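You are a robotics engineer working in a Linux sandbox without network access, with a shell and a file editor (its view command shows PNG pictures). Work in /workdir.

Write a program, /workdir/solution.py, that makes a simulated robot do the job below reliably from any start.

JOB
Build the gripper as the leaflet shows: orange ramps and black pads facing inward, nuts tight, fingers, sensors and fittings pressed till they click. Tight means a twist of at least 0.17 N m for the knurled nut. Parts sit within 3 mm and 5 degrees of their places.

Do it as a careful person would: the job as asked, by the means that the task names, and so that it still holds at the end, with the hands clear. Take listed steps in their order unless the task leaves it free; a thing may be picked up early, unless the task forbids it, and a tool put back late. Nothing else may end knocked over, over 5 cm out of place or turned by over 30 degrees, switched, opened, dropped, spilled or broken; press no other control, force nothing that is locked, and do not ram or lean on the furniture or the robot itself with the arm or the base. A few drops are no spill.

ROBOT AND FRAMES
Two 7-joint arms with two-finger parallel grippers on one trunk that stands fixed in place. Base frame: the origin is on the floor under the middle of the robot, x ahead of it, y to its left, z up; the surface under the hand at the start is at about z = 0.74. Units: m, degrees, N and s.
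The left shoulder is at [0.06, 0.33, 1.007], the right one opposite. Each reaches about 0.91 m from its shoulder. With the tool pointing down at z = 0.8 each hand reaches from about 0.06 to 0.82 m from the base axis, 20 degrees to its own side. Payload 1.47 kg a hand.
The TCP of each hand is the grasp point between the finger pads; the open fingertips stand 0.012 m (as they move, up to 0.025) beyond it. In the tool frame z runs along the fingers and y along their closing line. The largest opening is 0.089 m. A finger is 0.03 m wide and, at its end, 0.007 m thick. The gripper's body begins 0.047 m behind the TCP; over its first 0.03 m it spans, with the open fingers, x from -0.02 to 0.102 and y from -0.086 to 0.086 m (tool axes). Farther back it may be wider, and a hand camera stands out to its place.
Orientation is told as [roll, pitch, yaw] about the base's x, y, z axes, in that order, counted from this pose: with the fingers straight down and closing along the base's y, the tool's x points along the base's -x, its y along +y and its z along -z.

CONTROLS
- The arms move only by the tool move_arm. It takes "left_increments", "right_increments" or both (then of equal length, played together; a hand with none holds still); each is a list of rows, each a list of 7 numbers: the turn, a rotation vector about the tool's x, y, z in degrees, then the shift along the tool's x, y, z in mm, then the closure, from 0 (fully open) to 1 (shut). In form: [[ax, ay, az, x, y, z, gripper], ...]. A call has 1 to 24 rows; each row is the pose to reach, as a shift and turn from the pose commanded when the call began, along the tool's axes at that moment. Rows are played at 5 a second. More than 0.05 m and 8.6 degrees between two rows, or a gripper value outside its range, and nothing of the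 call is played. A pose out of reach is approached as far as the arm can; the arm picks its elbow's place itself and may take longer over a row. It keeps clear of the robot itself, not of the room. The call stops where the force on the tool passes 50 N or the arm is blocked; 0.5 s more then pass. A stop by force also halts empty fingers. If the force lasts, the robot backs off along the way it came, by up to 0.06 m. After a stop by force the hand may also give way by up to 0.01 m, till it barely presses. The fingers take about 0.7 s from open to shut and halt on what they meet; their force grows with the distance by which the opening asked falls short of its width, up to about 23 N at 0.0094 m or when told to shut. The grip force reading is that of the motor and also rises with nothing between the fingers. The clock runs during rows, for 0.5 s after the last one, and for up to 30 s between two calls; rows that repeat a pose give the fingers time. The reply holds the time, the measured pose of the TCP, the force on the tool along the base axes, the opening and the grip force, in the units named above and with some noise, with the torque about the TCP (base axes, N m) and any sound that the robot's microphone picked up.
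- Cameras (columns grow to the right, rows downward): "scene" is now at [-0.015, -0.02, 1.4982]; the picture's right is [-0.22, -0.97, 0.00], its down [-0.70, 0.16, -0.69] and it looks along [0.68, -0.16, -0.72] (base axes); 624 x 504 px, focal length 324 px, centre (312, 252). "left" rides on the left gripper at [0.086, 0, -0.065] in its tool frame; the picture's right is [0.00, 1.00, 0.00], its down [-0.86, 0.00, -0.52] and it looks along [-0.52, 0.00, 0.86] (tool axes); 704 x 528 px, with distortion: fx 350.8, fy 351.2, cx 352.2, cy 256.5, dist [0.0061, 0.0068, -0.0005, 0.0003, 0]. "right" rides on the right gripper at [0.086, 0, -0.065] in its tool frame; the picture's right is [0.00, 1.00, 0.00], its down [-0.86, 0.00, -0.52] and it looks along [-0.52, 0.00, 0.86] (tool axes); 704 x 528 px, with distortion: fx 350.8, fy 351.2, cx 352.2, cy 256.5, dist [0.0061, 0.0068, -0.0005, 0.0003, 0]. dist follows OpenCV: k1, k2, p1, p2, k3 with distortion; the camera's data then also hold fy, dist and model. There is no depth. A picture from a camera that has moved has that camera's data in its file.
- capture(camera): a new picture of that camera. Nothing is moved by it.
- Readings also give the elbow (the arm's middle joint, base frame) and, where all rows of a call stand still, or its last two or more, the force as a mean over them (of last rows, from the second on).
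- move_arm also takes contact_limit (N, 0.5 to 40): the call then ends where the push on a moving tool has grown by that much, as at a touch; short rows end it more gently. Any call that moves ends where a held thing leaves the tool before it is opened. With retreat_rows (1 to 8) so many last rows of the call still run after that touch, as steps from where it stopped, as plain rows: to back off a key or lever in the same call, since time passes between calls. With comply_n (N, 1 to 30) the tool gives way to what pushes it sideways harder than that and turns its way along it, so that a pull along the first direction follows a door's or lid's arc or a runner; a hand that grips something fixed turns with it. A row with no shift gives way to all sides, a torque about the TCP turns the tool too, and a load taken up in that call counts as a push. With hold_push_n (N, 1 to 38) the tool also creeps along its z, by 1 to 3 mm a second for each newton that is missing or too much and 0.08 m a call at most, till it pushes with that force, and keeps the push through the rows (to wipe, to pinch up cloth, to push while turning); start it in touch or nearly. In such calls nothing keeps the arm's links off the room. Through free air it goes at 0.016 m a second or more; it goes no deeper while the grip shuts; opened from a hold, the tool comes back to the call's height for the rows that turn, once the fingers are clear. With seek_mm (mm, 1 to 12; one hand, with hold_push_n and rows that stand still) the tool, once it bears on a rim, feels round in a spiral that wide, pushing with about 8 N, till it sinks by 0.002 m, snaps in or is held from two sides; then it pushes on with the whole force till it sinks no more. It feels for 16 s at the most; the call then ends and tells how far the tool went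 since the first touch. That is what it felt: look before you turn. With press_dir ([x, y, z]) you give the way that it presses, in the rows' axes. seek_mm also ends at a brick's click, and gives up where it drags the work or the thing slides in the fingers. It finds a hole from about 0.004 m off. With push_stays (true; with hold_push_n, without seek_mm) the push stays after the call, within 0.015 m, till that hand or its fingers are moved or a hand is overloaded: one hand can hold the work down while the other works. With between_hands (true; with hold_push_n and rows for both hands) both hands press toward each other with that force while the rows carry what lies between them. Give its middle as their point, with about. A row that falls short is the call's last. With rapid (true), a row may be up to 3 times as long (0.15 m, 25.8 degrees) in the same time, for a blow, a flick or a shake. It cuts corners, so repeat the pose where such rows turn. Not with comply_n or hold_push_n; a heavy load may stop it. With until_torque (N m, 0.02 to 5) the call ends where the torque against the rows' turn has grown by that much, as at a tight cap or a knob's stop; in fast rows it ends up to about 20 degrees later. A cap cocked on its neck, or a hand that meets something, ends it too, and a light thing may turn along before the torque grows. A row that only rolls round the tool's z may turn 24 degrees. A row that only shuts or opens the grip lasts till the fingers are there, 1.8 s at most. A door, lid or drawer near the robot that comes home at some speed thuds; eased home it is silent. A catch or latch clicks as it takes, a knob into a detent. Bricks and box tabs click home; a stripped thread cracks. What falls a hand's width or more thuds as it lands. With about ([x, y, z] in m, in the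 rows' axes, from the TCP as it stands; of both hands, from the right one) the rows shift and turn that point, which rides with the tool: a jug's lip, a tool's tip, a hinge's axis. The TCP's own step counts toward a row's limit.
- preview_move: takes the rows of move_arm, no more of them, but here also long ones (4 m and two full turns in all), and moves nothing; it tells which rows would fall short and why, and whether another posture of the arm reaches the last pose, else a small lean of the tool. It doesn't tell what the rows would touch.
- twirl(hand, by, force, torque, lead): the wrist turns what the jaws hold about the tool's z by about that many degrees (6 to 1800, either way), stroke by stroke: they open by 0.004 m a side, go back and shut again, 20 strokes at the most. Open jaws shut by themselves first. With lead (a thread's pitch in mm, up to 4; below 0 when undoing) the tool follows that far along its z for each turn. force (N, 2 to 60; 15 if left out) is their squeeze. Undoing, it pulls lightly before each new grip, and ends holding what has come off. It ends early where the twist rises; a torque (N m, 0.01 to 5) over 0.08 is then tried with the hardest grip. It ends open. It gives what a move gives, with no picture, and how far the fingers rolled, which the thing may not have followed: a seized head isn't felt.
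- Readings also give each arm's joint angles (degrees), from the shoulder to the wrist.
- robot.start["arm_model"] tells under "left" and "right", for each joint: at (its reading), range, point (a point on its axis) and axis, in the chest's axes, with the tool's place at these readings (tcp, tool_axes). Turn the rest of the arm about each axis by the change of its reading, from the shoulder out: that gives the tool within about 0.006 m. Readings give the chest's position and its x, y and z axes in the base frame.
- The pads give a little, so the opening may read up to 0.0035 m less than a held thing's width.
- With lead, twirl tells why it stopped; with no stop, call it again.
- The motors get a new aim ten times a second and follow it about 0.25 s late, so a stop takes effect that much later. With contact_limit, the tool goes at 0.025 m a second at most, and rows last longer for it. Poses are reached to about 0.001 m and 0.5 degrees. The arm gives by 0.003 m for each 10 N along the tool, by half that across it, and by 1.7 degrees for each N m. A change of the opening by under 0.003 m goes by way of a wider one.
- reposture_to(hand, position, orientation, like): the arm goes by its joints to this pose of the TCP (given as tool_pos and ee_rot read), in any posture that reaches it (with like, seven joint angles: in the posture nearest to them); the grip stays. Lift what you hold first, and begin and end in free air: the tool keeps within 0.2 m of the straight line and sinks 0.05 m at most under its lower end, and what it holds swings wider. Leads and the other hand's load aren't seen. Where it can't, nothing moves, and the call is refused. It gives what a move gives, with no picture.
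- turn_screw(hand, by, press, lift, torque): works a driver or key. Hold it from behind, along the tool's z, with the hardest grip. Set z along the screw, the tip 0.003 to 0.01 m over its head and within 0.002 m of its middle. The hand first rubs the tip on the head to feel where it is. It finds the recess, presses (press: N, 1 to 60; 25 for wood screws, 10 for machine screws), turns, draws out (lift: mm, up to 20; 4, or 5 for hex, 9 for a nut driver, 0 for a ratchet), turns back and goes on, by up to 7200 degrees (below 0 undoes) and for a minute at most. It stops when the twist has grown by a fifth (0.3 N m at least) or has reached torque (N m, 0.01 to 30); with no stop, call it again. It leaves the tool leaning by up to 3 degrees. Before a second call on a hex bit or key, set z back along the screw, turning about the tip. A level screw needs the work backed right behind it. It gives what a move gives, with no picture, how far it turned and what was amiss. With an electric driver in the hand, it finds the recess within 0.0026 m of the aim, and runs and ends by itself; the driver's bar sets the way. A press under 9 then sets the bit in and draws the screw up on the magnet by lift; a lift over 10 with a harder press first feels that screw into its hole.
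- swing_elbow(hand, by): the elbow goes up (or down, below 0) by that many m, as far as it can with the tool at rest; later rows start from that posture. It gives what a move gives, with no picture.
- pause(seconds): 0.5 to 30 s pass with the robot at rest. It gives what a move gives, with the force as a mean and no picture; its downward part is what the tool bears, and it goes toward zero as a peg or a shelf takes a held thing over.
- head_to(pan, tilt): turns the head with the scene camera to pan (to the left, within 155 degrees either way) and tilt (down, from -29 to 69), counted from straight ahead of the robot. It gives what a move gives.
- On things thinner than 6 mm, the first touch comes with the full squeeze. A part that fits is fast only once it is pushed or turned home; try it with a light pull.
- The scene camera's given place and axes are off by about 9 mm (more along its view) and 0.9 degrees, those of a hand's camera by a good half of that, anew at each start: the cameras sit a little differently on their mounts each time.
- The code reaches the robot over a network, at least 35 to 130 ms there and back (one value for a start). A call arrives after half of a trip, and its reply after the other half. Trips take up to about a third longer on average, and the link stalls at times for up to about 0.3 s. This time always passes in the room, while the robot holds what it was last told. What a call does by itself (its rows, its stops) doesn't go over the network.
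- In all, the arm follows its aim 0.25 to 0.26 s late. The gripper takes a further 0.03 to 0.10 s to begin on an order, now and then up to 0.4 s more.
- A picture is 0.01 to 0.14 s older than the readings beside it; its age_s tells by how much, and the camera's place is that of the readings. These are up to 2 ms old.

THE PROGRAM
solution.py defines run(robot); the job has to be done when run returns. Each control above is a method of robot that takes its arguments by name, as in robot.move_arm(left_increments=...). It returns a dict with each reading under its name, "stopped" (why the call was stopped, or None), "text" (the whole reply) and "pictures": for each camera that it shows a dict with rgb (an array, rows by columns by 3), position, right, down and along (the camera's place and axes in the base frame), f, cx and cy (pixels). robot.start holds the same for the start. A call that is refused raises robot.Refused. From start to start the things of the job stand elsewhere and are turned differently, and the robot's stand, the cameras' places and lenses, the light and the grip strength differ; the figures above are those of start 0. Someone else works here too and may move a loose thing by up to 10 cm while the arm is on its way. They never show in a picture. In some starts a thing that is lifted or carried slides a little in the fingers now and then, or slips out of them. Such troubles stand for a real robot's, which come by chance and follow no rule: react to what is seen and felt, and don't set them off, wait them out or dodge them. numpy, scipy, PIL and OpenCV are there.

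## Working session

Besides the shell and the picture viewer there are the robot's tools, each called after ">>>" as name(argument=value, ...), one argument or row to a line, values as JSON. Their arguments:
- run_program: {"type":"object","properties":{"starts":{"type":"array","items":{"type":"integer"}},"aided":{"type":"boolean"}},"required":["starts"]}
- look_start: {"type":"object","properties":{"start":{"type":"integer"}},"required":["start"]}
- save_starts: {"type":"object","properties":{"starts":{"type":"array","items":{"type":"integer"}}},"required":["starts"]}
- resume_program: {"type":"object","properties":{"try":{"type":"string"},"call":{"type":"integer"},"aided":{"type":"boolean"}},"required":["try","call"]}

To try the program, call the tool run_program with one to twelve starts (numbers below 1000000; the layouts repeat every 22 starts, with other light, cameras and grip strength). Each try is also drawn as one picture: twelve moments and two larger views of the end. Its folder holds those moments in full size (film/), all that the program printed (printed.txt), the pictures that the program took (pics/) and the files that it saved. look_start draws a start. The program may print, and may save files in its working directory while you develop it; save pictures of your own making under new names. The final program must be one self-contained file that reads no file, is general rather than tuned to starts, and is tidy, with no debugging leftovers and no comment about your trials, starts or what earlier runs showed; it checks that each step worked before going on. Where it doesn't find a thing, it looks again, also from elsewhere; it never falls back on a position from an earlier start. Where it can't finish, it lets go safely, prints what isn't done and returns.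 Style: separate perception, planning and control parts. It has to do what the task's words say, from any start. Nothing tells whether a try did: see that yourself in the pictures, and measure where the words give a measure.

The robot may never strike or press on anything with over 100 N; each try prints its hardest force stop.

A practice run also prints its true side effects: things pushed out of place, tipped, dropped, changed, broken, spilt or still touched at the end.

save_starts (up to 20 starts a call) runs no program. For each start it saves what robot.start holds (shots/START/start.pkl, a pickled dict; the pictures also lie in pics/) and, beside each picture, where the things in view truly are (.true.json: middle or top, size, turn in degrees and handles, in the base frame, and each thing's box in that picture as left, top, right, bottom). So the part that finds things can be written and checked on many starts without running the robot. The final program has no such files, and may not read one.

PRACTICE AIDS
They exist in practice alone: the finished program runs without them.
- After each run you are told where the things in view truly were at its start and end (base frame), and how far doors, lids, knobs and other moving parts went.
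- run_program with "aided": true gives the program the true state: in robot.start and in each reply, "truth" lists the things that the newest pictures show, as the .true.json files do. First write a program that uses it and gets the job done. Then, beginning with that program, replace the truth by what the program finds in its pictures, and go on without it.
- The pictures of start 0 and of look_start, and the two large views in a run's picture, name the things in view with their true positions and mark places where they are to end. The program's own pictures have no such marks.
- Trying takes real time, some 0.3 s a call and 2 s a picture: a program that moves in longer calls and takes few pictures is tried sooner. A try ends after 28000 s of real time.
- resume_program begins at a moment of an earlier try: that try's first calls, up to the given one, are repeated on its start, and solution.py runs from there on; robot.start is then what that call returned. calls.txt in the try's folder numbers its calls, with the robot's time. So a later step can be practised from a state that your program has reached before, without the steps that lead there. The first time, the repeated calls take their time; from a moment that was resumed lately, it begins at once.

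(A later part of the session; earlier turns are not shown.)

```bash
cd /workdir && cat src/h_plan.py
```

```text
# ======================================================================================================================
# Planning: grips and moves
# ======================================================================================================================

HOVER, OVER_SEAT, OVER_TABLE = 65.0, 14.0, 35.0
TOLERANCES = ((10, 4.0), (7, 2.0), (5, 0.8))  # how much wider than a part the fingers open, and the least gap round them


@dataclass(eq=False)
class Grip:
    width: float
    tool: np.ndarray  # the tool's pose in the part's frame
    landing: np.ndarray  # a pose, over the origin, in which the part can be set down with this grip
    cost: float


@dataclass(eq=False)
class Move:
    """One arm takes a part to its seat or, without a seat, to a better place on the table."""
    reach: Reach
    part: Part
    grip: Grip
    opening: float
    way_in: np.ndarray  # the direction from which the hand comes to the part
    way_out: np.ndarray  # the direction in which it lifts the part; None for one that stands in its seat and stays there
    cost: float
    goal: np.ndarray = None  # the part's pose in the end
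    seat: Seat = None

    @property
    def grasp(self):
        return self.part.pose @ self.grip.tool

    @property
    def hover(self):
        return shifted(self.grasp, HOVER * self.way_in)

    @property
    def release(self):
        return self.goal @ self.grip.tool

    @property
    def arrival(self):
        """The tool's pose from which the part is lowered."""
        return shifted(self.release, (self.seat.depth + OVER_SEAT if self.seat else OVER_TABLE) * Z)


def first(moves):
    return next(filter(None, moves), None)


def cheapest(moves):
    return min((move for move in moves if np.isfinite(move.cost)), key=lambda move: move.cost, default=None)


def fitting_grips(kind):
    """Grips from straight above that leave the fingers clear of the part's seat."""
    for rank, (pinch, tips) in enumerate((pinch, tips) for pinch in kind.pinches for tips in pinch.tips):
        yaws = range(0, 360, 15) if pinch.axis is None else (pinch.axis - 90, pinch.axis + 90)
        for yaw, offset in itertools.product(yaws, (0, -22, 22) if kind is BAR else (0,)):
            place = offset * attitude(yaw)[:, 0] + (tips + fingertip(pinch.width)) * Z
            yield Grip(pinch.width, frame(place, attitude(yaw)), kind.rests[0], rank * (2 if kind is BAR else 1) + abs(offset) / 20)


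def closing_lines(pose, pinch):
    """Pairs of the pinched faces' normal and a line to close along, in the base frame."""
    bearings = bearing(pose[2, :3]) + np.arange(0, 360, 15) if pinch.axis is None else (pinch.axis, pinch.axis + 180)
    normals = [(pose @ pinch.place)[:3, :3] @ turn(Z, angle) @ X for angle in bearings]
    return [(normal, unit(normal * (1, 1, share))) for normal in normals if abs(normal[2]) < 0.65
            for share in ((1,) if pinch.axis is None or abs(normal[2]) < 0.15 else (0.3, 0, 0.6, 1))]


def steadiness(shape, rotation, line):
    """How far a resting part can be tilted about a level line, either way, before it tips."""
    points = (shape.points - shape.mass_centre) @ rotation.T
    feet = points[points[:, 2] < points[:, 2].min() + 0.1]
    across = feet @ unit(np.cross(line, Z))
    return np.degrees(np.arctan2(min(across.max(), -across.min()), -feet[0, 2]))


def landings(kind, pose, line, righting):
    """Poses over the origin in which a part that is held along this line can be let go, each with its cost.

    Without righting it lands on the same face, or just as it lies. Else it lands upright, or on its side if that is a step toward it;
    it may then be let go still leaning, by a share of what would tip it back, and has to if a finger comes to lie under it.
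    """
    rotation = pose[:3, :3]
    if not righting:
        rest = settled(kind, pose, 0)
        yield kind.standing(rest[:3, :3]), 0.0
        if gap_between(rest, pose)[1] > 5:
            yield kind.standing(rotation), 1.5
        return
    ups = [up for up in kind.ups if up[2] > rotation[2, 2] + 0.15 and (up[2] > 0.98 or abs(up[2]) < 0.1)]
    for up in np.unique(np.round([same for up in ups for same in kind.spun(up, np.cross(Z, line @ rotation))], 6), axis=0):
        lean = lean_of(rotation @ up)
        shares = (0, 0.5) if abs(rotation @ up @ line) < 0.3 else (0.7,) if kind is BAR else ()
        for share in shares if angle_between(rotation @ up, Z) < 125 else ():
            short = share * steadiness(kind.shape, turn(lean, -1) @ rotation, lean)
            yield kind.standing(turn(short * unit(lean) - lean) @ rotation), short / 15 + 4 * (up[2] < 0.98)


def grips_along(kind, pose, pinch, normal, rotation, offset, landing):
    """The grips with this rotation of the tool, from the deepest that the table allows to the least that gets a hold."""
    (axis, origin), line, along = (pose @ pinch.place)[:3, 2:].T, rotation[:, 1], rotation[:, 2]
    heights, sideways = np.arange(pinch.low + 0.5, pinch.high), np.arange(-pinch.breadth / 2, pinch.breadth / 2 + 0.1, 2.0)
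    face = (heights[:, None, None] * axis + sideways[:, None] * np.cross(axis, normal)).reshape(-1, 3) + origin
    face = face[kind.shape.distance(carry(inverse(pose), face)) < 0.1]
    faces = [face + side * pinch.width / 2 * normal for side in (-1, 1)]
    width = pinch.width * abs(normal @ line) + (pinch.high - pinch.low) * abs(axis @ line)
    hand, tip = hand_shape(round(width + 2)), fingertip(width)
    level = frame(face.mean(axis=0) + offset * rotation[:, 0] - tip * along, rotation)
    ends = level, landing @ inverse(pose) @ level
    spare = np.where(hand.points[:, 2] > tip - 12, 1.2, 7.0)
    deepest = min([12.0] + [(carry(end, hand.points)[:, 2] - spare).min() / max(-end[2, 2], 0.1) for end in ends])
    awkward = sum(angle_between(end[:3, 2], -Z) for end in ends) / 40 + abs(offset) / max(8, pinch.breadth / 4)
    for depth in np.arange(deepest, -11, -4.0):
        into = inverse(shifted(level, depth * along))
        covered = min(np.sum((np.abs(points[:, 0]) < 13.5) & (points[:, 2] < tip)) for points in (carry(into, f) for f in faces))
        if covered < (24 if pinch.breadth else 5):
            return
        if hand.distance(carry(into @ pose, kind.shape.wires)).min() > 0.2:
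            yield Grip(width, inverse(into @ pose), landing, awkward + 4 * max(0.0, 1 - covered / (90 if pinch.breadth else 13)) ** 2)


@functools.lru_cache(maxsize=None)
def carrying_grips(kind, up, height, righting):
    """Grips, leaning as need be, by which a part can be taken up and set down on the table; the plainest first.

    `up` is the part's direction that points up, and `height` that of its lowest point above the table.
    """
    pose, grips = shifted(kind.standing(righted(unit(up))), height * Z), []
    if kind is BAR:
        pitches, offsets = range(-15, 16, 15), range(-66, 67, 22)
    else:
        pitches, offsets = (range(-65, 66, 5), range(-18, 19, 3)) if righting else (range(-60, 61, 10), range(-18, 19, 6))
    for pinch in kind.pinches:
        for normal, line in closing_lines(pose, pinch):
            for (landing, cost), pitch in itertools.product(landings(kind, pose, line, righting), pitches):
                along = turn(line, pitch) @ unit(line * line[2] - Z)
                rotation = np.c_[np.cross(line, along), line, along]
                if angle_between(landing[:3, :3] @ pose[:3, :3].T @ along, -Z) < 76:
                    grips += [replace(grip, cost=grip.cost + cost) for offset in offsets
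                              for grip in grips_along(kind, pose, pinch, normal, rotation, offset, landing)]
    return sorted(grips, key=lambda grip: grip.cost)


class Planner:
    """Chooses the next move toward filling a seat."""

    def __init__(self, bench, reaches, failures=()):
        self.bench, self.reaches, self.failures = bench, reaches, list(failures)

    def avoid(self, reach, pose, strikes=1):
        """Notes a tool pose at which something went wrong. Two strikes rule it out."""
        self.failures += [(reach, pose)] * strikes

    def strain(self, reach, pose):
        gaps = [gap_between(pose, failed) for other, failed in self.failures if other is reach]
        strikes = sum(distance < 8 and angle < 25 for distance, angle in gaps)
        return reach.strain(pose) + 4 * strikes if strikes < 2 else np.inf

    def before(self, seat):
        """A planner for the time when this seat is the next."""
        filled = SEATS.index(seat)
        loose = [part for part in self.bench.loose if any(part.kind is other.kind for other in SEATS[filled:])]
        return Planner(replace(self.bench, filled=filled, loose=loose), self.reaches, self.failures)

    def bolder(self, by):
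        """A planner that takes the clutter to be so much lower than mapped: pictures only tell how high it may be."""
        return Planner(replace(self.bench, clutter=self.bench.clutter - by * Z), self.reaches, self.failures)

    def next_move(self, seat):
        parts, place = [part for part in self.bench.loose if part.kind is seat.kind], self.bench.body @ seat.pose
        standing = [part for part in parts if np.linalg.norm(part.pose[:2, 3] - place[:2, 3]) < 4 and part.pose[2, 2] > 0.96]
        return (first(self.finishing(part, seat) for part in standing) or self.rescue(seat)
                or self.fetching(parts, seat) or self.clearing(parts)
                or self.bolder(8).fetching(parts, seat) or self.bolder(40).fetching(parts, seat))

    def finishing(self, part, seat):
        """The best move that takes hold of this part as it stands in the seat; None if something is in the way there."""
        space, place = Space.on(self.bench, part), self.bench.body @ seat.pose
        others = Space(space.floor, [other.thing for other in self.bench.loose if other is not part])
        if min(others.gap(part.kind.shape, shifted(place, height * Z)) for height in range(0, 50, 10)) < 1:
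            return None
        moves = [Move(reach, part, grip, grip.width + 8, Z, None, grip.cost, place, seat)
                 for reach in self.reaches for grip in fitting_grips(part.kind)]
        return cheapest(replace(move, cost=move.cost + self.arrival_cost(space, move, 0.5)) for move in moves)

    def rescue(self, seat):
        """A move that takes a part away from beside the body before the growing assembly shuts it in; None if none is due."""
        for part in self.bench.loose:
            last = [other for other in SEATS if other.kind is part.kind][-1]
            if last is not seat and BODY.distance(carry(inverse(self.bench.body), part.middle)) < 60:
                later = self.before(last).difficulty(part)
                if later > 8 and self.difficulty(part) < later + 1:
                    move = first(self.staging(part, last, tolerance) for tolerance in TOLERANCES)
                    if move:
                        return move
        return None

    def difficulty(self, part, righting=False):
        """What it costs to take the part up at all."""
        for rank, tolerance in enumerate(TOLERANCES):
            for pickup in self.carrying_pickups(part, tolerance, righting, 12)[:1]:
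                return 6 * rank + pickup.cost
        return np.inf

    def fetching(self, parts, seat):
        """The roomiest move that brings one of these parts to the seat, or else to a better place for that."""
        parts = [part for part in parts if self.finishing(part, seat)]
        for tolerance in TOLERANCES:
            move = (cheapest(filter(None, (self.fitting(part, seat, tolerance) for part in parts)))
                    or first(self.staging(part, seat, tolerance) for part in parts))
            if move:
                return move
        return None

    def clearing(self, parts):
        """A move that takes away a neighbour of one of these parts."""
        neighbours = [other for other in self.bench.loose if other not in parts and
                      any(other.kind.shape.distance(carry(inverse(other.pose), part.middle)) < 50 for part in parts)]
        return first(self.staging(other, None, tolerance) for tolerance in TOLERANCES for other in neighbours)

    def pickups(self, space, part, grip, tolerance):
        """The moves, as yet without a goal, by which an arm can take the part by this grip."""
        (play, margin), grasp, shape = tolerance, part.pose @ grip.tool, part.kind.shape
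        reaches = [reach for reach in self.reaches if space.admits(reach, grasp)]
        wide, tight = hand_shape(round(grip.width + play)), hand_shape(round(grip.width))
        if not reaches or space.headroom(wide, grasp) < 0.5:
            return []
        gap = min(space.gap(hand, grasp, 10) for hand in (wide, tight))
        if gap < margin:
            return []
        touching, wires, stretches = space.gap(shape, part.pose), carry(part.pose, shape.wires), np.linspace(5, HOVER, 9)
        away = unit((part.middle - space.points[np.linalg.norm(space.points - part.middle, axis=1).argmin()]) * (1, 1, 0))

        def hand_passes(way):
            return all(space.gap(wide, shifted(grasp, far * way), margin) >= margin for far in stretches)

        def spares_part(way):
            return all(wide.distance(carry(inverse(shifted(grasp, far * way)), wires)).min() > 1 for far in stretches)

        def part_passes(way):
            return all(space.gap(shape, shifted(part.pose, far * way)) >= min(margin, touching - 0.5 + far / 12) for far in stretches)

        ways = unit([Z, -grasp[:3, 2], Z + 0.2 * away, Z + 0.6 * away, 0.3 * Z + away])
        way_in = next((way for way in ways[:4] if spares_part(way) and hand_passes(way)), None)
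        way_out = None if way_in is None else next((way for way in ways if part_passes(way) and hand_passes(way)), None)
        if way_out is None:
            return []
        moves = [Move(reach, part, grip, grip.width + play, way_in, way_out, grip.cost + (10 - gap) / 3 + self.strain(reach, grasp))
                 for reach in reaches if all(reach.allows(shifted(grasp, HOVER * way)) for way in (way_in, way_out))]
        return [move for move in moves if np.isfinite(move.cost)]

    def carrying_pickups(self, part, tolerance, righting, count):
        """So many of the plainest ways to take the part up as it lies, the cheapest first."""
        space = Space.on(self.bench, part)
        height = round(max(space.headroom(*part.thing), 0))
        grips = carrying_grips(part.kind, tuple(part.pose[2, :3].round(2)), height, righting)
        pickups = (move for grip in grips for move in self.pickups(space, part, grip, tolerance))
        return sorted(itertools.islice(pickups, count), key=lambda move: move.cost)

    def arrival_cost(self, space, move, margin):
        """What it costs to set the part at the move's goal and let go; infinite if that can't be done."""
        pose, hand = move.release, hand_shape(round(move.opening))
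        if not (space.admits(move.reach, pose) and move.reach.allows(move.arrival)):
            return np.inf
        gap = min(space.gap(hand, shifted(pose, height * Z), 8) for height in (0, 12, 25, 40))
        twirling = move.seat is not None and move.seat.fixing == "screw"
        return np.inf if gap < margin else (8 - gap) / 4 + self.strain(move.reach, pose) * (4 if twirling else 1)

    def fitting(self, part, seat, tolerance):
        """The best move that takes the part straight to the seat; None if there is none."""
        if not part.upright:
            return None
        space, place, symmetry = Space.on(self.bench, part), self.bench.body @ seat.pose, part.kind.symmetry
        goals = [place @ frame(rotation=turn(Z, yaw)) for yaw in range(0, 360, 360 // symmetry if symmetry else 15)]
        pickups = [move for grip in fitting_grips(part.kind) for move in self.pickups(space, part, grip, tolerance)]
        if not symmetry:
            pickups = [move for reach in self.reaches
                       for move in sorted((move for move in pickups if move.reach is reach), key=lambda move: move.cost)[:1]]
        moves = [replace(pickup, goal=goal, seat=seat) for pickup in pickups for goal in goals]
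        for move in moves:
            move.cost += self.arrival_cost(space, move, 0.5) + np.linalg.norm(part.middle - place[:3, 3]) / 200
        return cheapest(moves)

    def free_spots(self, space, part):
        """Roomy places on the table, the handiest first."""
        ground = self.bench.ground
        free = (ground.bare & (ground.inset > 15)).astype(np.uint8)
        columns, rows = np.clip(np.rint(ground.cells(space.points)), 0, np.array(free.shape[::-1]) - 1).astype(int).T
        free[rows, columns] = 0
        room, spots = cv2.distanceTransform(free, cv2.DIST_L2, 3)[::4, ::4] * CELL, ground.grid[::4, ::4]
        farther = np.max([np.linalg.norm(spots - reach.shoulder, axis=-1) for reach in self.reaches], axis=0)
        cost = 3 * np.maximum(60 - room, 0) + 0.5 * np.maximum(farther - 620, 0) + 0.1 * np.linalg.norm(spots - part.middle, axis=-1)
        chosen = []
        for spot in spots[room > 24][cost[room > 24].argsort()]:
            if len(chosen) < 40 and all(np.linalg.norm(spot - other) > 25 for other in chosen):
                chosen.append(spot)
        return chosen

    def staging(self, part, seat, tolerance):
        """A move to a free place on the table from which the part can go on to the seat; None if there is none."""
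        aims = (False,) if part.upright else (True, False)
        pickups = (pickup for righting in aims for pickup in self.carrying_pickups(part, tolerance, righting, 60)[:12:2])
        return first(self.to_table(pickup, seat) for pickup in pickups)

    def to_table(self, pickup, seat):
        """The same pickup, with a free place on the table as its goal; None if there is none."""
        part, space = pickup.part, Space.on(self.bench, pickup.part)
        for spot in self.free_spots(space, part):
            goals = [frame(spot, turn(Z, yaw)) @ pickup.grip.landing for yaw in range(0, 360, 20)]
            moves = [replace(pickup, goal=goal, seat=None) for goal in goals if self.has_room(space, part.kind.shape, goal)]
            moves = sorted(((self.arrival_cost(space, move, 5), move) for move in moves), key=lambda entry: entry[0])
            count = 8 if part.kind.symmetry or pickup.grip.landing[2, 2] < 0.8 else 1
            moves = [(cost + self.onward_cost(move, seat), move) for cost, move in moves[:count] if cost < np.inf]
            cost, move = min(moves, key=lambda entry: entry[0], default=(np.inf, None))
            if cost < np.inf:
                return move
        return None

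    def has_room(self, space, shape, pose):
        ground, points = self.bench.ground, carry(pose, shape.wires)
        return (ground.holds(points, 20) & sample(ground.bare, ground.cells(points))).all() and space.gap(shape, pose) >= 12

    def onward_cost(self, move, seat):
        """What it costs to fit the part, or else to right it, from where this move leaves it."""
        if seat is None:
            return 0.0
        staged = Part(move.part.kind, settled(move.part.kind, move.goal, self.bench.ground.z))
        bench = replace(self.bench, loose=[staged if part is move.part else part for part in self.bench.loose])
        planner = Planner(bench, self.reaches, self.failures).before(seat)
        if not staged.upright:
            return planner.difficulty(staged, righting=True)
        fitting = planner.fitting(staged, seat, TOLERANCES[0])
        return fitting.cost if fitting else np.inf
```

```bash
cd /workdir && cat src/i_control.py
```

```text
# ======================================================================================================================
# Control
# ======================================================================================================================

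ROWS_PER_CALL = 22
GIVE = 0.3  # mm for each N along the tool
HOME_JOINTS = [-125, 22, 103, 118, -23, 69, -22]


class Trouble(Exception):
    """A step didn't work out; the job may try it again."""


def nearest_on(poses, pose):
    """The pose on a path that lies nearest to another."""
    line = [blend(a, b, share) for a, b in zip(poses, poses[1:]) for share in np.linspace(0, 1, 16)]
    return min(line, key=lambda other: np.linalg.norm(other[:3, 3] - pose[:3, 3]))


class Aim:
    """A Kalman filter for an arm's commanded pose, from which rows count but which no reading tells."""
    FRESH, ARRIVAL, DRIFT = (np.diag(np.repeat(spread, 3) ** 2) for spread in ((1.0, 0.3), (0.7, 0.12), (0.07, 0.02)))

    def __init__(self, pose):
        self.pose, self.doubt = pose, self.FRESH.copy()

    def follow(self, pose):
        """Over a step, an error in the turn grows into one in the place."""
        growth = np.eye(6)
        growth[:3, 3:] = np.cross(np.eye(3), np.radians(pose[:3, 3] - self.pose[:3, 3])).T
        self.pose, self.doubt = pose, growth @ self.doubt @ growth.T + self.DRIFT

    def blur(self, way):
        self.doubt[:3, :3] += np.outer(way, way)

    def correct(self, measured):
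        """Takes in the pose at which the arm has come to rest in free air."""
        miss = np.r_[measured[:3, 3] - self.pose[:3, 3], turn_vector(measured[:3, :3] @ self.pose[:3, :3].T)]
        surprising = miss ** 2 > 12 * np.diag(self.doubt + self.ARRIVAL)
        doubt = self.doubt + np.diag(surprising * miss ** 2)
        gain = doubt @ np.linalg.inv(doubt + self.ARRIVAL)
        self.pose, self.doubt = nudged(self.pose, gain @ miss), doubt - gain @ doubt


class Rig:
    """The robot with its latest readings."""

    def __init__(self, robot):
        self.robot, self.readings, self.sounds = robot, robot.start, []
        self.arms = [Arm(self, side) for side in ("left", "right")]

    def call(self, name, **arguments):
        try:
            self.readings = getattr(self.robot, name)(**arguments)
        except self.robot.Refused as refusal:
            raise Trouble(f"{name} was refused: {refusal}") from None
        self.sounds += re.findall(r"snap|click|pop", str(self.readings.get("heard", "")))
        return self.readings

    @property
    def latched(self):
        """Whether the last latch that was heard took hold; None if none was heard."""
        return self.sounds[-1] != "pop" if self.sounds else None


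class Arm:
    """One arm with its gripper and camera."""

    def __init__(self, rig, side):
        self.rig, self.side = rig, side
        start = rig.robot.start
        shoulder = np.asarray(start["chest position"]) + start["arm_model"][side]["point"][0] @ np.asarray(start["chest axes"])
        self.reach = Reach(side, 1000 * shoulder)
        self.closure = 0.0
        self.take_aim()
        self.mount = Mount(inverse(self.pose) @ stated_pose(self.picture()))

    def reading(self, name):
        return np.asarray(self.rig.readings[f"{self.side}_{name}"], float)

    @property
    def pose(self):
        return frame(1000 * self.reading("tool_pos"), Rotation.from_euler("xyz", self.reading("ee_rot"), degrees=True).as_matrix() @ DOWN)

    @property
    def aim(self):
        return self.commanded.pose

    @property
    def opening(self):
        return 1000 * float(self.reading("grip_width"))

    @property
    def roll(self):
        return float(self.reading("joint angles")[6])

    def rows(self, poses):
        rows, last = [], np.zeros(3)
        for step in (inverse(self.aim) @ pose for pose in poses):
            short = turn_vector(step[:3, :3])
            last = min(short, short - 360 * unit(short), key=lambda way: np.linalg.norm(way - last))
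            rows.append(np.r_[last, step[:3, 3], self.closure].tolist())
        return {f"{self.side}_increments": rows}

    def play(self, poses, **options):
        """Plays poses that lie a row apart. Returns whether a touch, as asked by contact_limit, ended them."""
        for first in range(0, len(poses), ROWS_PER_CALL):
            batch, began = poses[first:first + ROWS_PER_CALL], self.aim
            reply = self.rig.call("move_arm", **self.rows(batch), **options)
            if "on the row's line" in (reply["stopped"] or ""):
                self.commanded.follow(nearest_on([began] + batch, self.pose))
                self.commanded.blur(2 * unit(batch[-1][:3, 3] - began[:3, 3]))
                return True
            if reply["stopped"] or "out of reach" in reply["text"]:
                self.take_aim()
                raise Trouble(f"the {self.side} hand was held up: {reply['stopped'] or 'out of reach'}")
            self.commanded.follow(batch[-1])
        return False

    def take_aim(self):
        """Starts anew from the measured pose, after a call that left the commanded one unknown."""
        self.commanded = Aim(self.pose)

    def through(self, waypoints, step=40.0):
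        poses, roll = [self.aim], self.roll
        for waypoint in waypoints:
            poses += self.reach.between(poses[-1], waypoint, step, roll)
            roll = None
        return poses[1:]

    def go(self, waypoints, step=40.0):
        """Moves through free air and comes to rest."""
        self.play(self.through(waypoints, step) + [waypoints[-1]] * 2)
        self.commanded.correct(self.pose)

    def feel(self, waypoints, limit):
        """Moves slowly till it is there or the push has grown by the limit, and then stops pushing. Returns the way left."""
        began, poses = self.aim, self.through(waypoints, 4.0)
        if not self.play(poses + poses[-1:] * 2, contact_limit=limit):
            reached = nearest_on([began] + poses, self.pose)
            if np.linalg.norm(self.reading("ft_force")) < 1.8:
                self.commanded.correct(self.pose)
            elif gap_between(reached, self.aim)[0] > 2:
                self.play([reached] * 3)
        return gap_between(self.pose, waypoints[-1])[0]

    def ease(self):
        """Stops pulling at a part that has snapped in just as the hand gave way."""
        pull = -self.reading("ft_force")[2]
        if pull > 2:
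            self.play([shifted(self.aim, -GIVE * pull * Z)] * 3)
            self.take_aim()

    def grip(self):
        self.closure = 1.0
        self.play([self.aim] * 4)
        return self.opening

    def let_go(self, opening):
        self.set_opening(opening)
        self.play([self.aim] * 4)

    @property
    def holds(self):
        return self.closure == 1.0 and self.opening > 3

    def seek(self, force, width):
        """Pushes down and feels round for an opening."""
        try:
            self.rig.call("move_arm", **self.rows([self.aim] * 4), hold_push_n=force, seek_mm=width,
                          press_dir=(-Z @ self.aim[:3, :3]).tolist())
        finally:
            self.take_aim()

    def twirl(self, degrees, torque, lead):
        """Turns what is between the fingers. Returns how far they rolled, and whether the twist rose to the torque."""
        try:
            reply = self.rig.call("twirl", hand=self.side, by=degrees, force=15, torque=torque, lead=lead)
        finally:
            self.take_aim()
            self.set_opening(self.opening)
        return reply.get("fingers rolled", 0.0), "torque asked" in (reply["stopped"] or "")

    @property
    def home(self):
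        return frame((450, -560 * self.reach.sign, 980), attitude(-170 * self.reach.sign))

    @property
    def parked(self):
        return gap_between(self.pose, self.home)[0] < 15

    @property
    def cramped(self):
        """Whether the shoulder has folded over or a joint nears the end of its range."""
        joints = self.reading("joint angles")
        return joints[1] < 3 or np.abs(joints[[0, 2, 4]]).max() > 150

    def shortfall(self, waypoints):
        """The number of the first of these poses that the arm would fall short of; None if it reaches them all."""
        poses, ends = [self.aim], []
        for number, waypoint in enumerate(waypoints):
            steps = self.reach.between(poses[-1], waypoint, 1000, None if number else self.roll, 120)
            poses, ends = poses + steps, ends + [number] * len(steps)
        try:
            row = re.search(r"fall short: rows? (\d+)", self.rig.robot.preview_move(**self.rows(poses[1:]))["text"])
        except self.rig.robot.Refused:
            return None
        return ends[int(row.group(1)) - 1] if row else None

    def park(self):
        """Goes aside, from free air, and takes up a posture with room in every joint."""
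        try:
            self.rig.call("reposture_to", hand=self.side, position=(self.home[:3, 3] / 1000).tolist(),
                          orientation=[0, 0, yaw_and_lean(self.home[:3, :3])[0]], like=HOME_JOINTS)
        finally:
            self.take_aim()

    def set_opening(self, opening):
        """Takes effect with the next rows."""
        self.closure = float(np.clip(1 - opening / FULL_OPENING, 0, 1))

    @property
    def asked_opening(self):
        return (1 - self.closure) * FULL_OPENING

    def picture(self):
        return self.rig.robot.capture(camera=self.side)["pictures"][self.side]

    def look(self):
        return View(self.picture(), self.mount, self.pose, self.opening)
```

```bash
cd /workdir && cat src/j_job.py; cat dev/trace.py dev/edit.py
```

```text
# ======================================================================================================================
# The job
# ======================================================================================================================

TABLE_HEIGHT = 740.0
FIRST_LOOKS = (("right", 500, -80, -15), ("left", 500, 120, 15), ("right", 480, -330, -15), ("right", 400, -80, -15))

# Pictures for the right hand, mirrored for the left: the point looked at (from the body), bearing, slant and distance.
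SURVEY = (((-110, -130, 0), 0, 15, 290), ((-15, 0, 54), -10, 40, 190), ((-40, -230, 0), -60, 25, 290), ((-15, 0, 54), -90, 5, 180),
          ((70, -130, 0), -170, 20, 270), ((-15, 0, 54), -180, 35, 180), ((-15, 0, 54), -270, 5, 180), ((0, -130, 0), -270, 30, 280))
SEARCH = (((-170, -60, 0), 0, 5, 260), ((-120, -280, 0), -30, 10, 260), ((130, -300, 0), -20, 30, 280), ((140, -80, 0), 0, 25, 250),
          ((0, -80, 10), -260, 45, 200), ((40, -30, 10), -190, 40, 210))

TRIES_PER_SEAT, PLANS_PER_MOVE = 14, 12
PITCH, THREAD, TORQUE = 1.0, 6.2, 0.23  # the nuts' pitch and their way on the studs in mm, and the twist to reach in N m


class Job:
    """Fills the seats in the leaflet's order. After any trouble it clears the hands, looks again and plans anew."""

    def __init__(self, robot):
        self.rig = Rig(robot)
        self.arms = {arm.side: arm for arm in self.rig.arms}
        self.bench = self.planner = None
        self.surveyed, self.surveys = False, 0
        self.carried = self.imprint = None  # the move whose part is in a hand, and how it lies there
        self.fixed = None  # the last seat whose part was felt to be home and fast
        self.overlooked = []  # places at which a close view didn't show the part that was mapped there

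    @property
    def open_seats(self):
        return SEATS[self.bench.filled if self.bench else 0:]

    def build(self):
        for arm in self.rig.arms:
            with contextlib.suppress(Trouble):
                arm.park()
        for seat in SEATS:
            for _ in range(TRIES_PER_SEAT):
                if seat not in self.open_seats:
                    break
                try:
                    self.advance(seat)
                except (Trouble, ArithmeticError, LookupError, ValueError, cv2.error) as trouble:
                    print(f"{seat.name}: {trouble}")
                    self.clear_hands()
                    self.surveyed = False
            if seat in self.open_seats:
                return

    def advance(self, seat):
        """Makes one move toward filling the seat."""
        if not self.surveyed:
            self.survey(seat)
            if (seat.fixing == "lay" or self.fixed is seat) and self.bench.fill():
                return
        arm, move = self.plan(seat)
        self.take(arm, move)
        if move.way_out is not None:
            self.bring(arm, move)
        if move.seat:
            self.fit(arm, move)
        else:
            self.set_down(arm, move)

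    def plan(self, seat):
        """The next move that the robot's own preview agrees with, and its arm made ready."""
        for _ in range(PLANS_PER_MOVE):
            move = self.planner.next_move(seat)
            if move is None:
                break
            arm = self.ready(move.reach.side)
            beyond = arm.shortfall([move.hover, move.grasp, move.arrival, move.release])
            if beyond is None:
                return arm, move
            self.planner.avoid(move.reach, move.grasp if beyond < 2 else move.release, 2)
        self.planner.failures.clear()
        raise Trouble("there is no way to take such a part")

    # Getting about ----------------------------------------------------------------------------------------------------

    def space(self):
        """For moves among the parts; or, as long as they aren't mapped, well above them and short of the leaflet."""
        if self.surveyed:
            return Space.on(self.bench, self.carried and self.carried.part)
        if not self.bench:
            return Space(TABLE_HEIGHT + 90)
        x, y, z = self.bench.body[:3, 3]
        return Space(z + 90, self.bench.assembly + [(leaflet_shape(x + 165, y - 600, y + 600, z), np.eye(4))])

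    def travel(self, arm, goal):
        shapes = [(hand_shape(round(max(arm.opening, arm.asked_opening))), np.eye(4))]
        if self.carried:
            shapes.append((self.carried.part.kind.shape, inverse(self.carried.grip.tool)))
        waypoints = route(arm.reach, self.space(), shapes, arm.aim, goal, arm.roll)
        if waypoints is None:
            raise Trouble(f"the {arm.side} hand has no free way")
        arm.go(waypoints)

    def withdraw(self, arm):
        """Takes an empty hand up out of the work and parks it."""
        rise = TABLE_HEIGHT + 200 - arm.aim[2, 3]
        if rise > 0:
            first = shifted(arm.aim, min(rise, 40) * Z)
            inward = min(max(arm.reach.stretch(first) - 570, 0), 50) * unit((arm.reach.shoulder - first[:3, 3]) * (1, 1, 0))
            with contextlib.suppress(Trouble):
                arm.go([first, shifted(arm.aim, rise * Z + inward)])
        with contextlib.suppress(Trouble):
            arm.go([shifted(arm.aim, max(arm.home[2, 3] - arm.aim[2, 3], 0) * Z - 30 * X), arm.home])
        with contextlib.suppress(Trouble):
            arm.park()
        if not arm.parked:
            raise Trouble(f"the {arm.side} arm didn't get out of the way")

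    def ready(self, side):
        """That arm, in a good posture and with the other one out of its way."""
        for arm in self.rig.arms:
            if arm.cramped if arm.side == side else not arm.parked:
                self.withdraw(arm)
        return self.arms[side]

    def clear_hands(self):
        """Sets down what is held and parks both arms."""
        for arm in self.rig.arms:
            if arm.holds and self.carried:
                with contextlib.suppress(Trouble):
                    self.put_aside(arm, self.carried)
            if not arm.parked:
                with contextlib.suppress(Trouble):
                    if arm.closure == 1.0:
                        arm.let_go(max(arm.opening + 8, 12))
                    self.carried = None
                    self.withdraw(arm)

    # Looking ----------------------------------------------------------------------------------------------------------

    def find_body(self):
        for side, x, y, yaw in FIRST_LOOKS:
            arm = self.ready(side)
            self.travel(arm, frame((x, y, TABLE_HEIGHT + 260), attitude(yaw)))
            body, support = find_body(arm.look(), TABLE_HEIGHT)
            if support > 0.45:
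                return body
        raise Trouble("the gripper's body isn't in sight")

    def photograph(self, plan):
        """Takes the pictures of a plan with both hands, from other bearings at each survey."""
        views, aside = [], wrapped(17 * self.surveys, 60)
        for side in sorted(self.arms, key=lambda side: self.arms[side].parked):
            arm, mirror = self.ready(side), self.arms[side].reach.sign
            arm.set_opening(FULL_OPENING)
            for point, heading, slant, distance in plan:
                target = self.bench.body[:3, 3] + np.multiply(point, (1, mirror, 1))
                for pose in itertools.islice(viewpoints(arm.reach, self.space(), target, mirror * heading + aside, slant, distance), 1):
                    try:
                        self.travel(arm, pose)
                        views.append(arm.look())
                    except Trouble:
                        self.withdraw(arm)
        return views

    def survey(self, seat):
        """Maps the bench; the first time, it also finds the body and where the cameras really sit."""
        if not self.planner:
            self.bench = None
            self.bench = Bench(self.find_body())
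        views = self.photograph(SURVEY)
        if not self.planner:
            self.bench.body, agreeing = calibrate(views, self.bench.body)
            if len(agreeing) < 2 or min(agreeing.values()) < 3:
                raise Trouble("the pictures of the body don't agree")
            self.planner = Planner(self.bench, [arm.reach for arm in self.rig.arms])
        self.bench.map(views)
        if self.bench.missing:
            self.bench.map(views + self.photograph(SEARCH), thorough=True)
        self.surveys += 1
        if not any(part.kind is seat.kind for part in self.bench.loose):
            raise Trouble("no such part is in sight")
        self.surveyed = True

    def relocate(self, arm, part):
        """Takes a close look at the part. The map is believed instead if it has shown the part there a second time."""
        pose = locate(arm.look(), part, self.bench)
        if pose is not None:
            part.pose = pose
        elif not any(np.linalg.norm(part.middle - place) < 3 for place in self.overlooked):
            self.overlooked.append(part.middle)
            raise Trouble("the part isn't where it was")

    def check_load(self, arm, move):
        """Looks at the part in the hand, and takes a slide into the grip."""
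        slide = self.imprint.slide(arm.look())
        if slide is not None:
            move.grip = replace(move.grip, tool=inverse(shifted(self.imprint.held, slide * Z)))

    # Handling ---------------------------------------------------------------------------------------------------------

    def take(self, arm, move):
        """Closes the fingers on the part and notes how it lies between them."""
        arm.set_opening(move.opening)
        self.travel(arm, move.hover)
        if move.way_out is not None:
            self.relocate(arm, move.part)
        if arm.feel([shifted(move.hover, -12 * move.way_in), move.grasp], 4) > 2.5 and arm.feel([move.grasp], 3) > 2.5:
            self.give_up(arm, move, "the fingers met something on their way to the part")
        if abs(arm.grip() - move.grip.width) > 3.5:
            self.give_up(arm, move, "the fingers didn't close on the part")
        planned, middle = inverse(move.grip.tool), move.part.kind.shape.middle
        error = carry(inverse(arm.pose), move.part.middle) - carry(planned, middle)
        self.imprint = Imprint(arm.look(), move.part.kind, shifted(planned, error * (1, 0, 1)), self.bench.things(without=move.part))
        move.grip = replace(move.grip, tool=inverse(self.imprint.held))
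        self.carried = move

    def give_up(self, arm, move, reason):
        """Leaves the part where it is, and backs off."""
        self.planner.avoid(move.reach, move.grasp)
        self.carried = None
        arm.let_go(move.opening)
        arm.feel([move.hover], 10)
        raise Trouble(reason)

    def bring(self, arm, move):
        """Lifts the part and carries it to above its goal."""
        start = arm.aim
        if arm.feel([shifted(start, 3 * Z + 15 * move.way_out), shifted(start, HOVER * move.way_out)], 10) > 5:
            arm.feel([start], 10)
            self.give_up(arm, move, "the part doesn't come free")
        self.travel(arm, move.arrival)
        if abs(arm.opening - move.grip.width) > 3.5:
            raise Trouble("the part has shifted in the fingers")
        self.check_load(arm, move)
        if move.seat:
            arm.feel([shifted(move.release, (move.seat.depth + 4) * Z)], 4)

    def put_aside(self, arm, move):
        """Takes the part in the hand to a free place on the table."""
        rise = move.arrival[2, 3] - arm.aim[2, 3]
        if rise > 0 and np.linalg.norm(arm.aim[:2, 3] - move.release[:2, 3]) < 15 and arm.feel([shifted(arm.aim, rise * Z)], 15) > 5:
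            raise Trouble("the part doesn't come free")
        move = self.carried = (self.planner.to_table(move, move.seat) or self.planner.to_table(move, None)
                               or replace(move, goal=move.part.pose, seat=None))
        self.travel(arm, move.arrival)
        self.check_load(arm, move)
        self.set_down(arm, move)

    def set_down(self, arm, move):
        for limit in (3, 5):
            arm.feel([shifted(move.release, min(15, self.height(arm, move)) * Z), shifted(move.release, -10 * Z)], limit)
            if self.height(arm, move) < 2:
                break
        if self.height(arm, move) > 12:
            self.planner.avoid(move.reach, move.release, 2)
            raise Trouble("the place on the table isn't free")
        self.let_go(arm, move, HOVER)
        move.part.pose = settled(move.part.kind, move.goal, self.bench.ground.z)

    def let_go(self, arm, move, rise):
        arm.let_go(move.opening)
        self.carried = None
        arm.go([shifted(arm.aim, 10 * Z), shifted(arm.aim, rise * Z)], 15)

    @staticmethod
    def height(arm, move):
        """How far the part in the hand is above its goal."""
        return arm.pose[2, 3] - move.release[2, 3]

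    # Fitting ----------------------------------------------------------------------------------------------------------

    def fit(self, arm, move):
        """Sends the part home, makes it fast, lets go and looks whether it is there."""
        seat = move.seat
        self.rig.sounds.clear()
        self.insert(arm, move, THREAD if seat.fixing == "screw" else 0.0)
        if seat.fixing == "click":
            self.latch(arm, move)
        elif seat.fixing == "screw":
            self.screw_down(arm, move)
        self.let_go(arm, move, 35)
        if self.rig.latched is False:
            raise Trouble("the part has come loose again")
        self.fixed, pose = seat, pose_in_seat([arm.look()], seat, self.bench)
        move.part.pose = move.part.pose if pose is None else pose
        if pose is None or not self.bench.fill():
            raise Trouble("the part isn't seen in its place")

    def insert(self, arm, move, level):
        """Lowers the part till it rests so far above its seat: gently, feeling round for the way, and more firmly."""
        for limit, seeking in ((6, False), (8, True), (12, False), (8, True)):
            if seeking:
                arm.seek(10, 3)
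                self.check_load(arm, move)
            target = shifted(arm.aim, (level - self.height(arm, move)) * Z) if seeking else shifted(move.release, level * Z)
            if self.height(arm, move) > level - 1 or seeking:
                arm.feel([shifted(target, -(1 + limit / 3) * Z)], limit)
            if self.height(arm, move) < level + 1.5 or self.rig.latched:
                return
        self.planner.avoid(move.reach, move.release)
        raise Trouble("the part doesn't go in")

    def latch(self, arm, move):
        """Presses the part till it clicks, or holds against a light pull."""
        for force in (11, 15, 19):
            arm.ease()
            if self.rig.latched:
                return
            arm.seek(force, 2)
        if not self.rig.latched:
            pressed = self.height(arm, move)
            arm.feel([shifted(arm.aim, 2.5 * Z)], 3)
            if self.height(arm, move) > pressed + 1.2 or self.rig.latched is False:
                raise Trouble("the part doesn't click home")

    def screw_down(self, arm, move):
        """Turns the nut down till it is tight. One that binds early is backed off and started again."""
        way = min(self.height(arm, move), THREAD)
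        for _ in range(3):
            turned = self.tighten(arm, move, way)
            if turned > 360 * (way / PITCH - 1.5):
                return
            arm.twirl(-(turned + 90), 2 * TORQUE, -PITCH)
            arm.let_go(move.opening)
        raise Trouble("the nut binds before it is down")

    def tighten(self, arm, move, way):
        """Turns the nut, which has so far to go, till the twist has risen twice running. Returns the angle turned."""
        turned, stops = 0.0, 0
        while True:
            rolled, risen = arm.twirl(90 if stops else 720, TORQUE, PITCH)
            turned, stops = turned + rolled, stops + 1 if risen else 0
            if stops == 2:
                return turned
            if turned > 360 * (way / PITCH + 4) or rolled < 1 and not risen:
                raise Trouble("the nut doesn't tighten")
            arm.go([shifted(move.release, max(way - turned / 360 * PITCH, 0) * Z)])


def run(robot):
    job = Job(robot)
    try:
        job.build()
    finally:
        job.clear_hands()
        print("Not done: " + ", ".join(seat.name for seat in job.open_seats) if job.open_seats else "The gripper is built.")

import pickle,time,atexit
np.set_printoptions(precision=2,suppress=True,linewidth=220)
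_LOG=open('trace.txt','w');_J=[];_PICS=[];_TAG=['']
def _say(*a):
    t=_J[0].rig.readings['time'] if _J else 0
    print(f'{t:6.1f}',*a,file=_LOG,flush=True)
_print=print
def print(*a,**k):
    _print(*a,**k)
    if 'file' not in k: _say('>>>',*a)
def _wrap(owner,name,after=None,before=None):
    g=globals();f=getattr(owner,name) if owner else g[name]
    def w(*a,**k):
        if before: before(*a,**k)
        r=f(*a,**k)
        if after: after(r,*a,**k)
        return r
    if owner: setattr(owner,name,w)
    else: g[name]=w
def _rel(p): return p-_J[0].bench.body[:3,3]
def _picture(self):
    c=self.rig.robot.capture(camera=self.side);p=c['pictures'][self.side]
    _PICS.append(dict(tag=_TAG[0],side=self.side,pic={**p,'rgb':cv2.imencode('.png',p['rgb'])[1]},tool=self.pose,opening=self.opening,truth=c.get('truth'),time=c.get('time')))
    return p
Arm.picture=_picture
_wrap(Job,'__init__',after=lambda r,j,*a:_J.append(j))
def _call(r,rig,name,**k):
    side=k.get('hand') or ('left' if 'left_increments' in k else 'right');a=[x for x in getattr(rig,'arms',[]) if x.side==side][0];j=_J[0]
    opts={x:y for x,y in k.items() if x in('contact_limit','seek_mm','by','torque')};ref=''
    extra={x:y for x,y in r.items() if not x.startswith(('left_','right_','text','pict','truth','chest','head','time','stopped','left joints','right joints'))}
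    if name=='move_arm' and 'contact_limit' in k and not j.carried: ref=' rel.aim '+str((a.pose-a.aim)[:3,3])
    if j.carried: ref=' rel.goal '+str((a.pose-j.carried.release)[:3,3])
    if (opts and (r['stopped'] or (j.carried and opts.get('contact_limit')!=10))) or extra or r['stopped'] or name!='move_arm':
        _say(f"     {side[0]} {name} {opts}{ref} F{a.reading('ft_force')} w{a.opening:.1f} g{a.reading('grip_force')} {(r['stopped'] or '').replace('the force on the tool changed by as much as was asked','TOUCH')[:150].split('; the commanded')[0]} {extra or ''}")
_wrap(Rig,'call',after=_call)
def _move(m,P,seat):
    if m is None: return
    _say(f"MOVE {seat.name}: {m.reach.side} {m.part.kind.name} at {_rel(m.part.middle)} up{m.part.pose[2,2]:.2f} w{m.grip.width:.0f}/{m.opening:.0f} lean{angle_between(m.grasp[:3,2],-Z):.0f} u{inverse(m.grip.tool)[0,3]:.0f} way{m.way_in if m.way_in[2]<.999 else ''}{m.way_out if m.way_out is None or m.way_out[2]<.999 else ''} st{m.reach.stretch(m.grasp):.0f}/{m.reach.stretch(m.release):.0f} roll{m.reach.roll(m.grasp):.0f}/{m.reach.roll(m.release):.0f} -> {'seat' if m.seat else _rel(m.goal[:3,3])}")
_wrap(Planner,'next_move',after=_move)
_wrap(Planner,'avoid',after=lambda r,P,reach,pose,*c:_say('  avoid',reach.side,_rel(pose[:3,3]),c))
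def _loc(r,view,part,bench):
    ev=Evidence([view],bench.things(without=part));p=part.pose if r is None else r
    _PICS[-1].update(tag='locate',kind=KINDS.index(part.kind),pose=p)
    _say(f"   locate #{len(_PICS)-1} {'NONE' if r is None else ''} d{(p-part.pose)[:2,3]} a{gap_between(p,part.pose)[1]:.1f} like {likeness(ev,part.kind,p,[view]):.2f} edge {edge_support(part.kind.shape,p,[view],ev.known):.2f} j{_J[0].arms[_PICS[-1]['side']].reading('joint angles').round().astype(int)}")
_wrap(None,'locate',after=_loc)
def _imp(r,im,view,kind,expected,blockers):
    im.kind=kind;_PICS[-1].update(tag='imprint',kind=KINDS.index(kind),pose=view.tool@im.held,expected=expected)
    _say(f"   imprint #{len(_PICS)-1} shift{(im.held-expected)[:3,3]} weight {im.weights.sum():.0f} self {im.agreement(view,0):.2f}")
_wrap(Imprint,'__init__',after=_imp)
def _inh(r,im,view):
    sc=np.array([im.agreement(view,x) for x in im.SLIDES]);far=np.abs(im.SLIDES-(r or 0))>1.2
    _PICS[-1].update(tag='held',kind=KINDS.index(im.kind),pose=view.tool@shifted(im.held,(r or 0)*Z))
    _say(f"   held #{len(_PICS)-1} {im.kind.name} {'SLID' if r is None or abs(r)>.7 else ''} {r} best {sc.max():.2f} at0 {sc[np.abs(im.SLIDES)<.6].max():.2f} other {sc[far].max():.2f}")
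_wrap(Imprint,'slide',after=_inh)
def _seat(r,views,seat,bench):
    pose=bench.body@seat.pose
    if len(views)==1: _PICS[-1].update(tag='seat',kind=KINDS.index(seat.kind),pose=pose if r is None else r,seat=seat.name)
    _say(f"   seated #{len(_PICS)-1} {seat.name} n{len(views)}",None if r is None else f"d{(r-pose)[:3,3]} a{gap_between(r,pose)[1]:.1f} edge {edge_support(seat.kind.shape,r,views,bench.assembly):.2f}")
_wrap(None,'pose_in_seat',after=_seat)
_INN=[]
_wrap(Aim,'correct',before=lambda a,m:_INN.append(np.r_[m[:3,3]-a.pose[:3,3],turn_vector(m[:3,:3]@a.pose[:3,:3].T),np.sqrt(np.diag(a.doubt))]))
_wrap(Arm,'grip',after=lambda r,a:_say(f"   grip {r:.1f} g{a.reading('grip_force')} F{a.reading('ft_force')}"))
_wrap(Bench,"map",after=lambda r,b,v,**k:_say(f'MAP {len(v)} views (to #{len(_PICS)-1}) body {b.body[:3,3]} {bearing(b.body[:,0]):.2f}: {len(b.loose)}/{len(SEATS)-b.filled}',[(p.kind.name,_rel(p.middle).round().tolist(),round(float(p.pose[2,2]),2)) for p in b.loose if p.pose[2,2]<.99 or p.middle[2]>b.body[2,3]+30], "filled",b.filled))
_run=run
def run(robot):
    t=time.time()
    try: _run(robot)
    finally:
        j=_J[0];pickle.dump((_PICS,[a.mount.seat for a in j.rig.arms],j.bench and j.bench.body),open('log.pkl','wb'));np.save('inn.npy',np.array(_INN));_print('real',round(time.time()-t),'cpu',round(time.process_time()))
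def sub(path, old, new):
    path='/workdir/src/'+path
    s=open(path).read(); assert s.count(old)==1,(path,old,s.count(old)); open(path,'w').write(s.replace(old,new))
```

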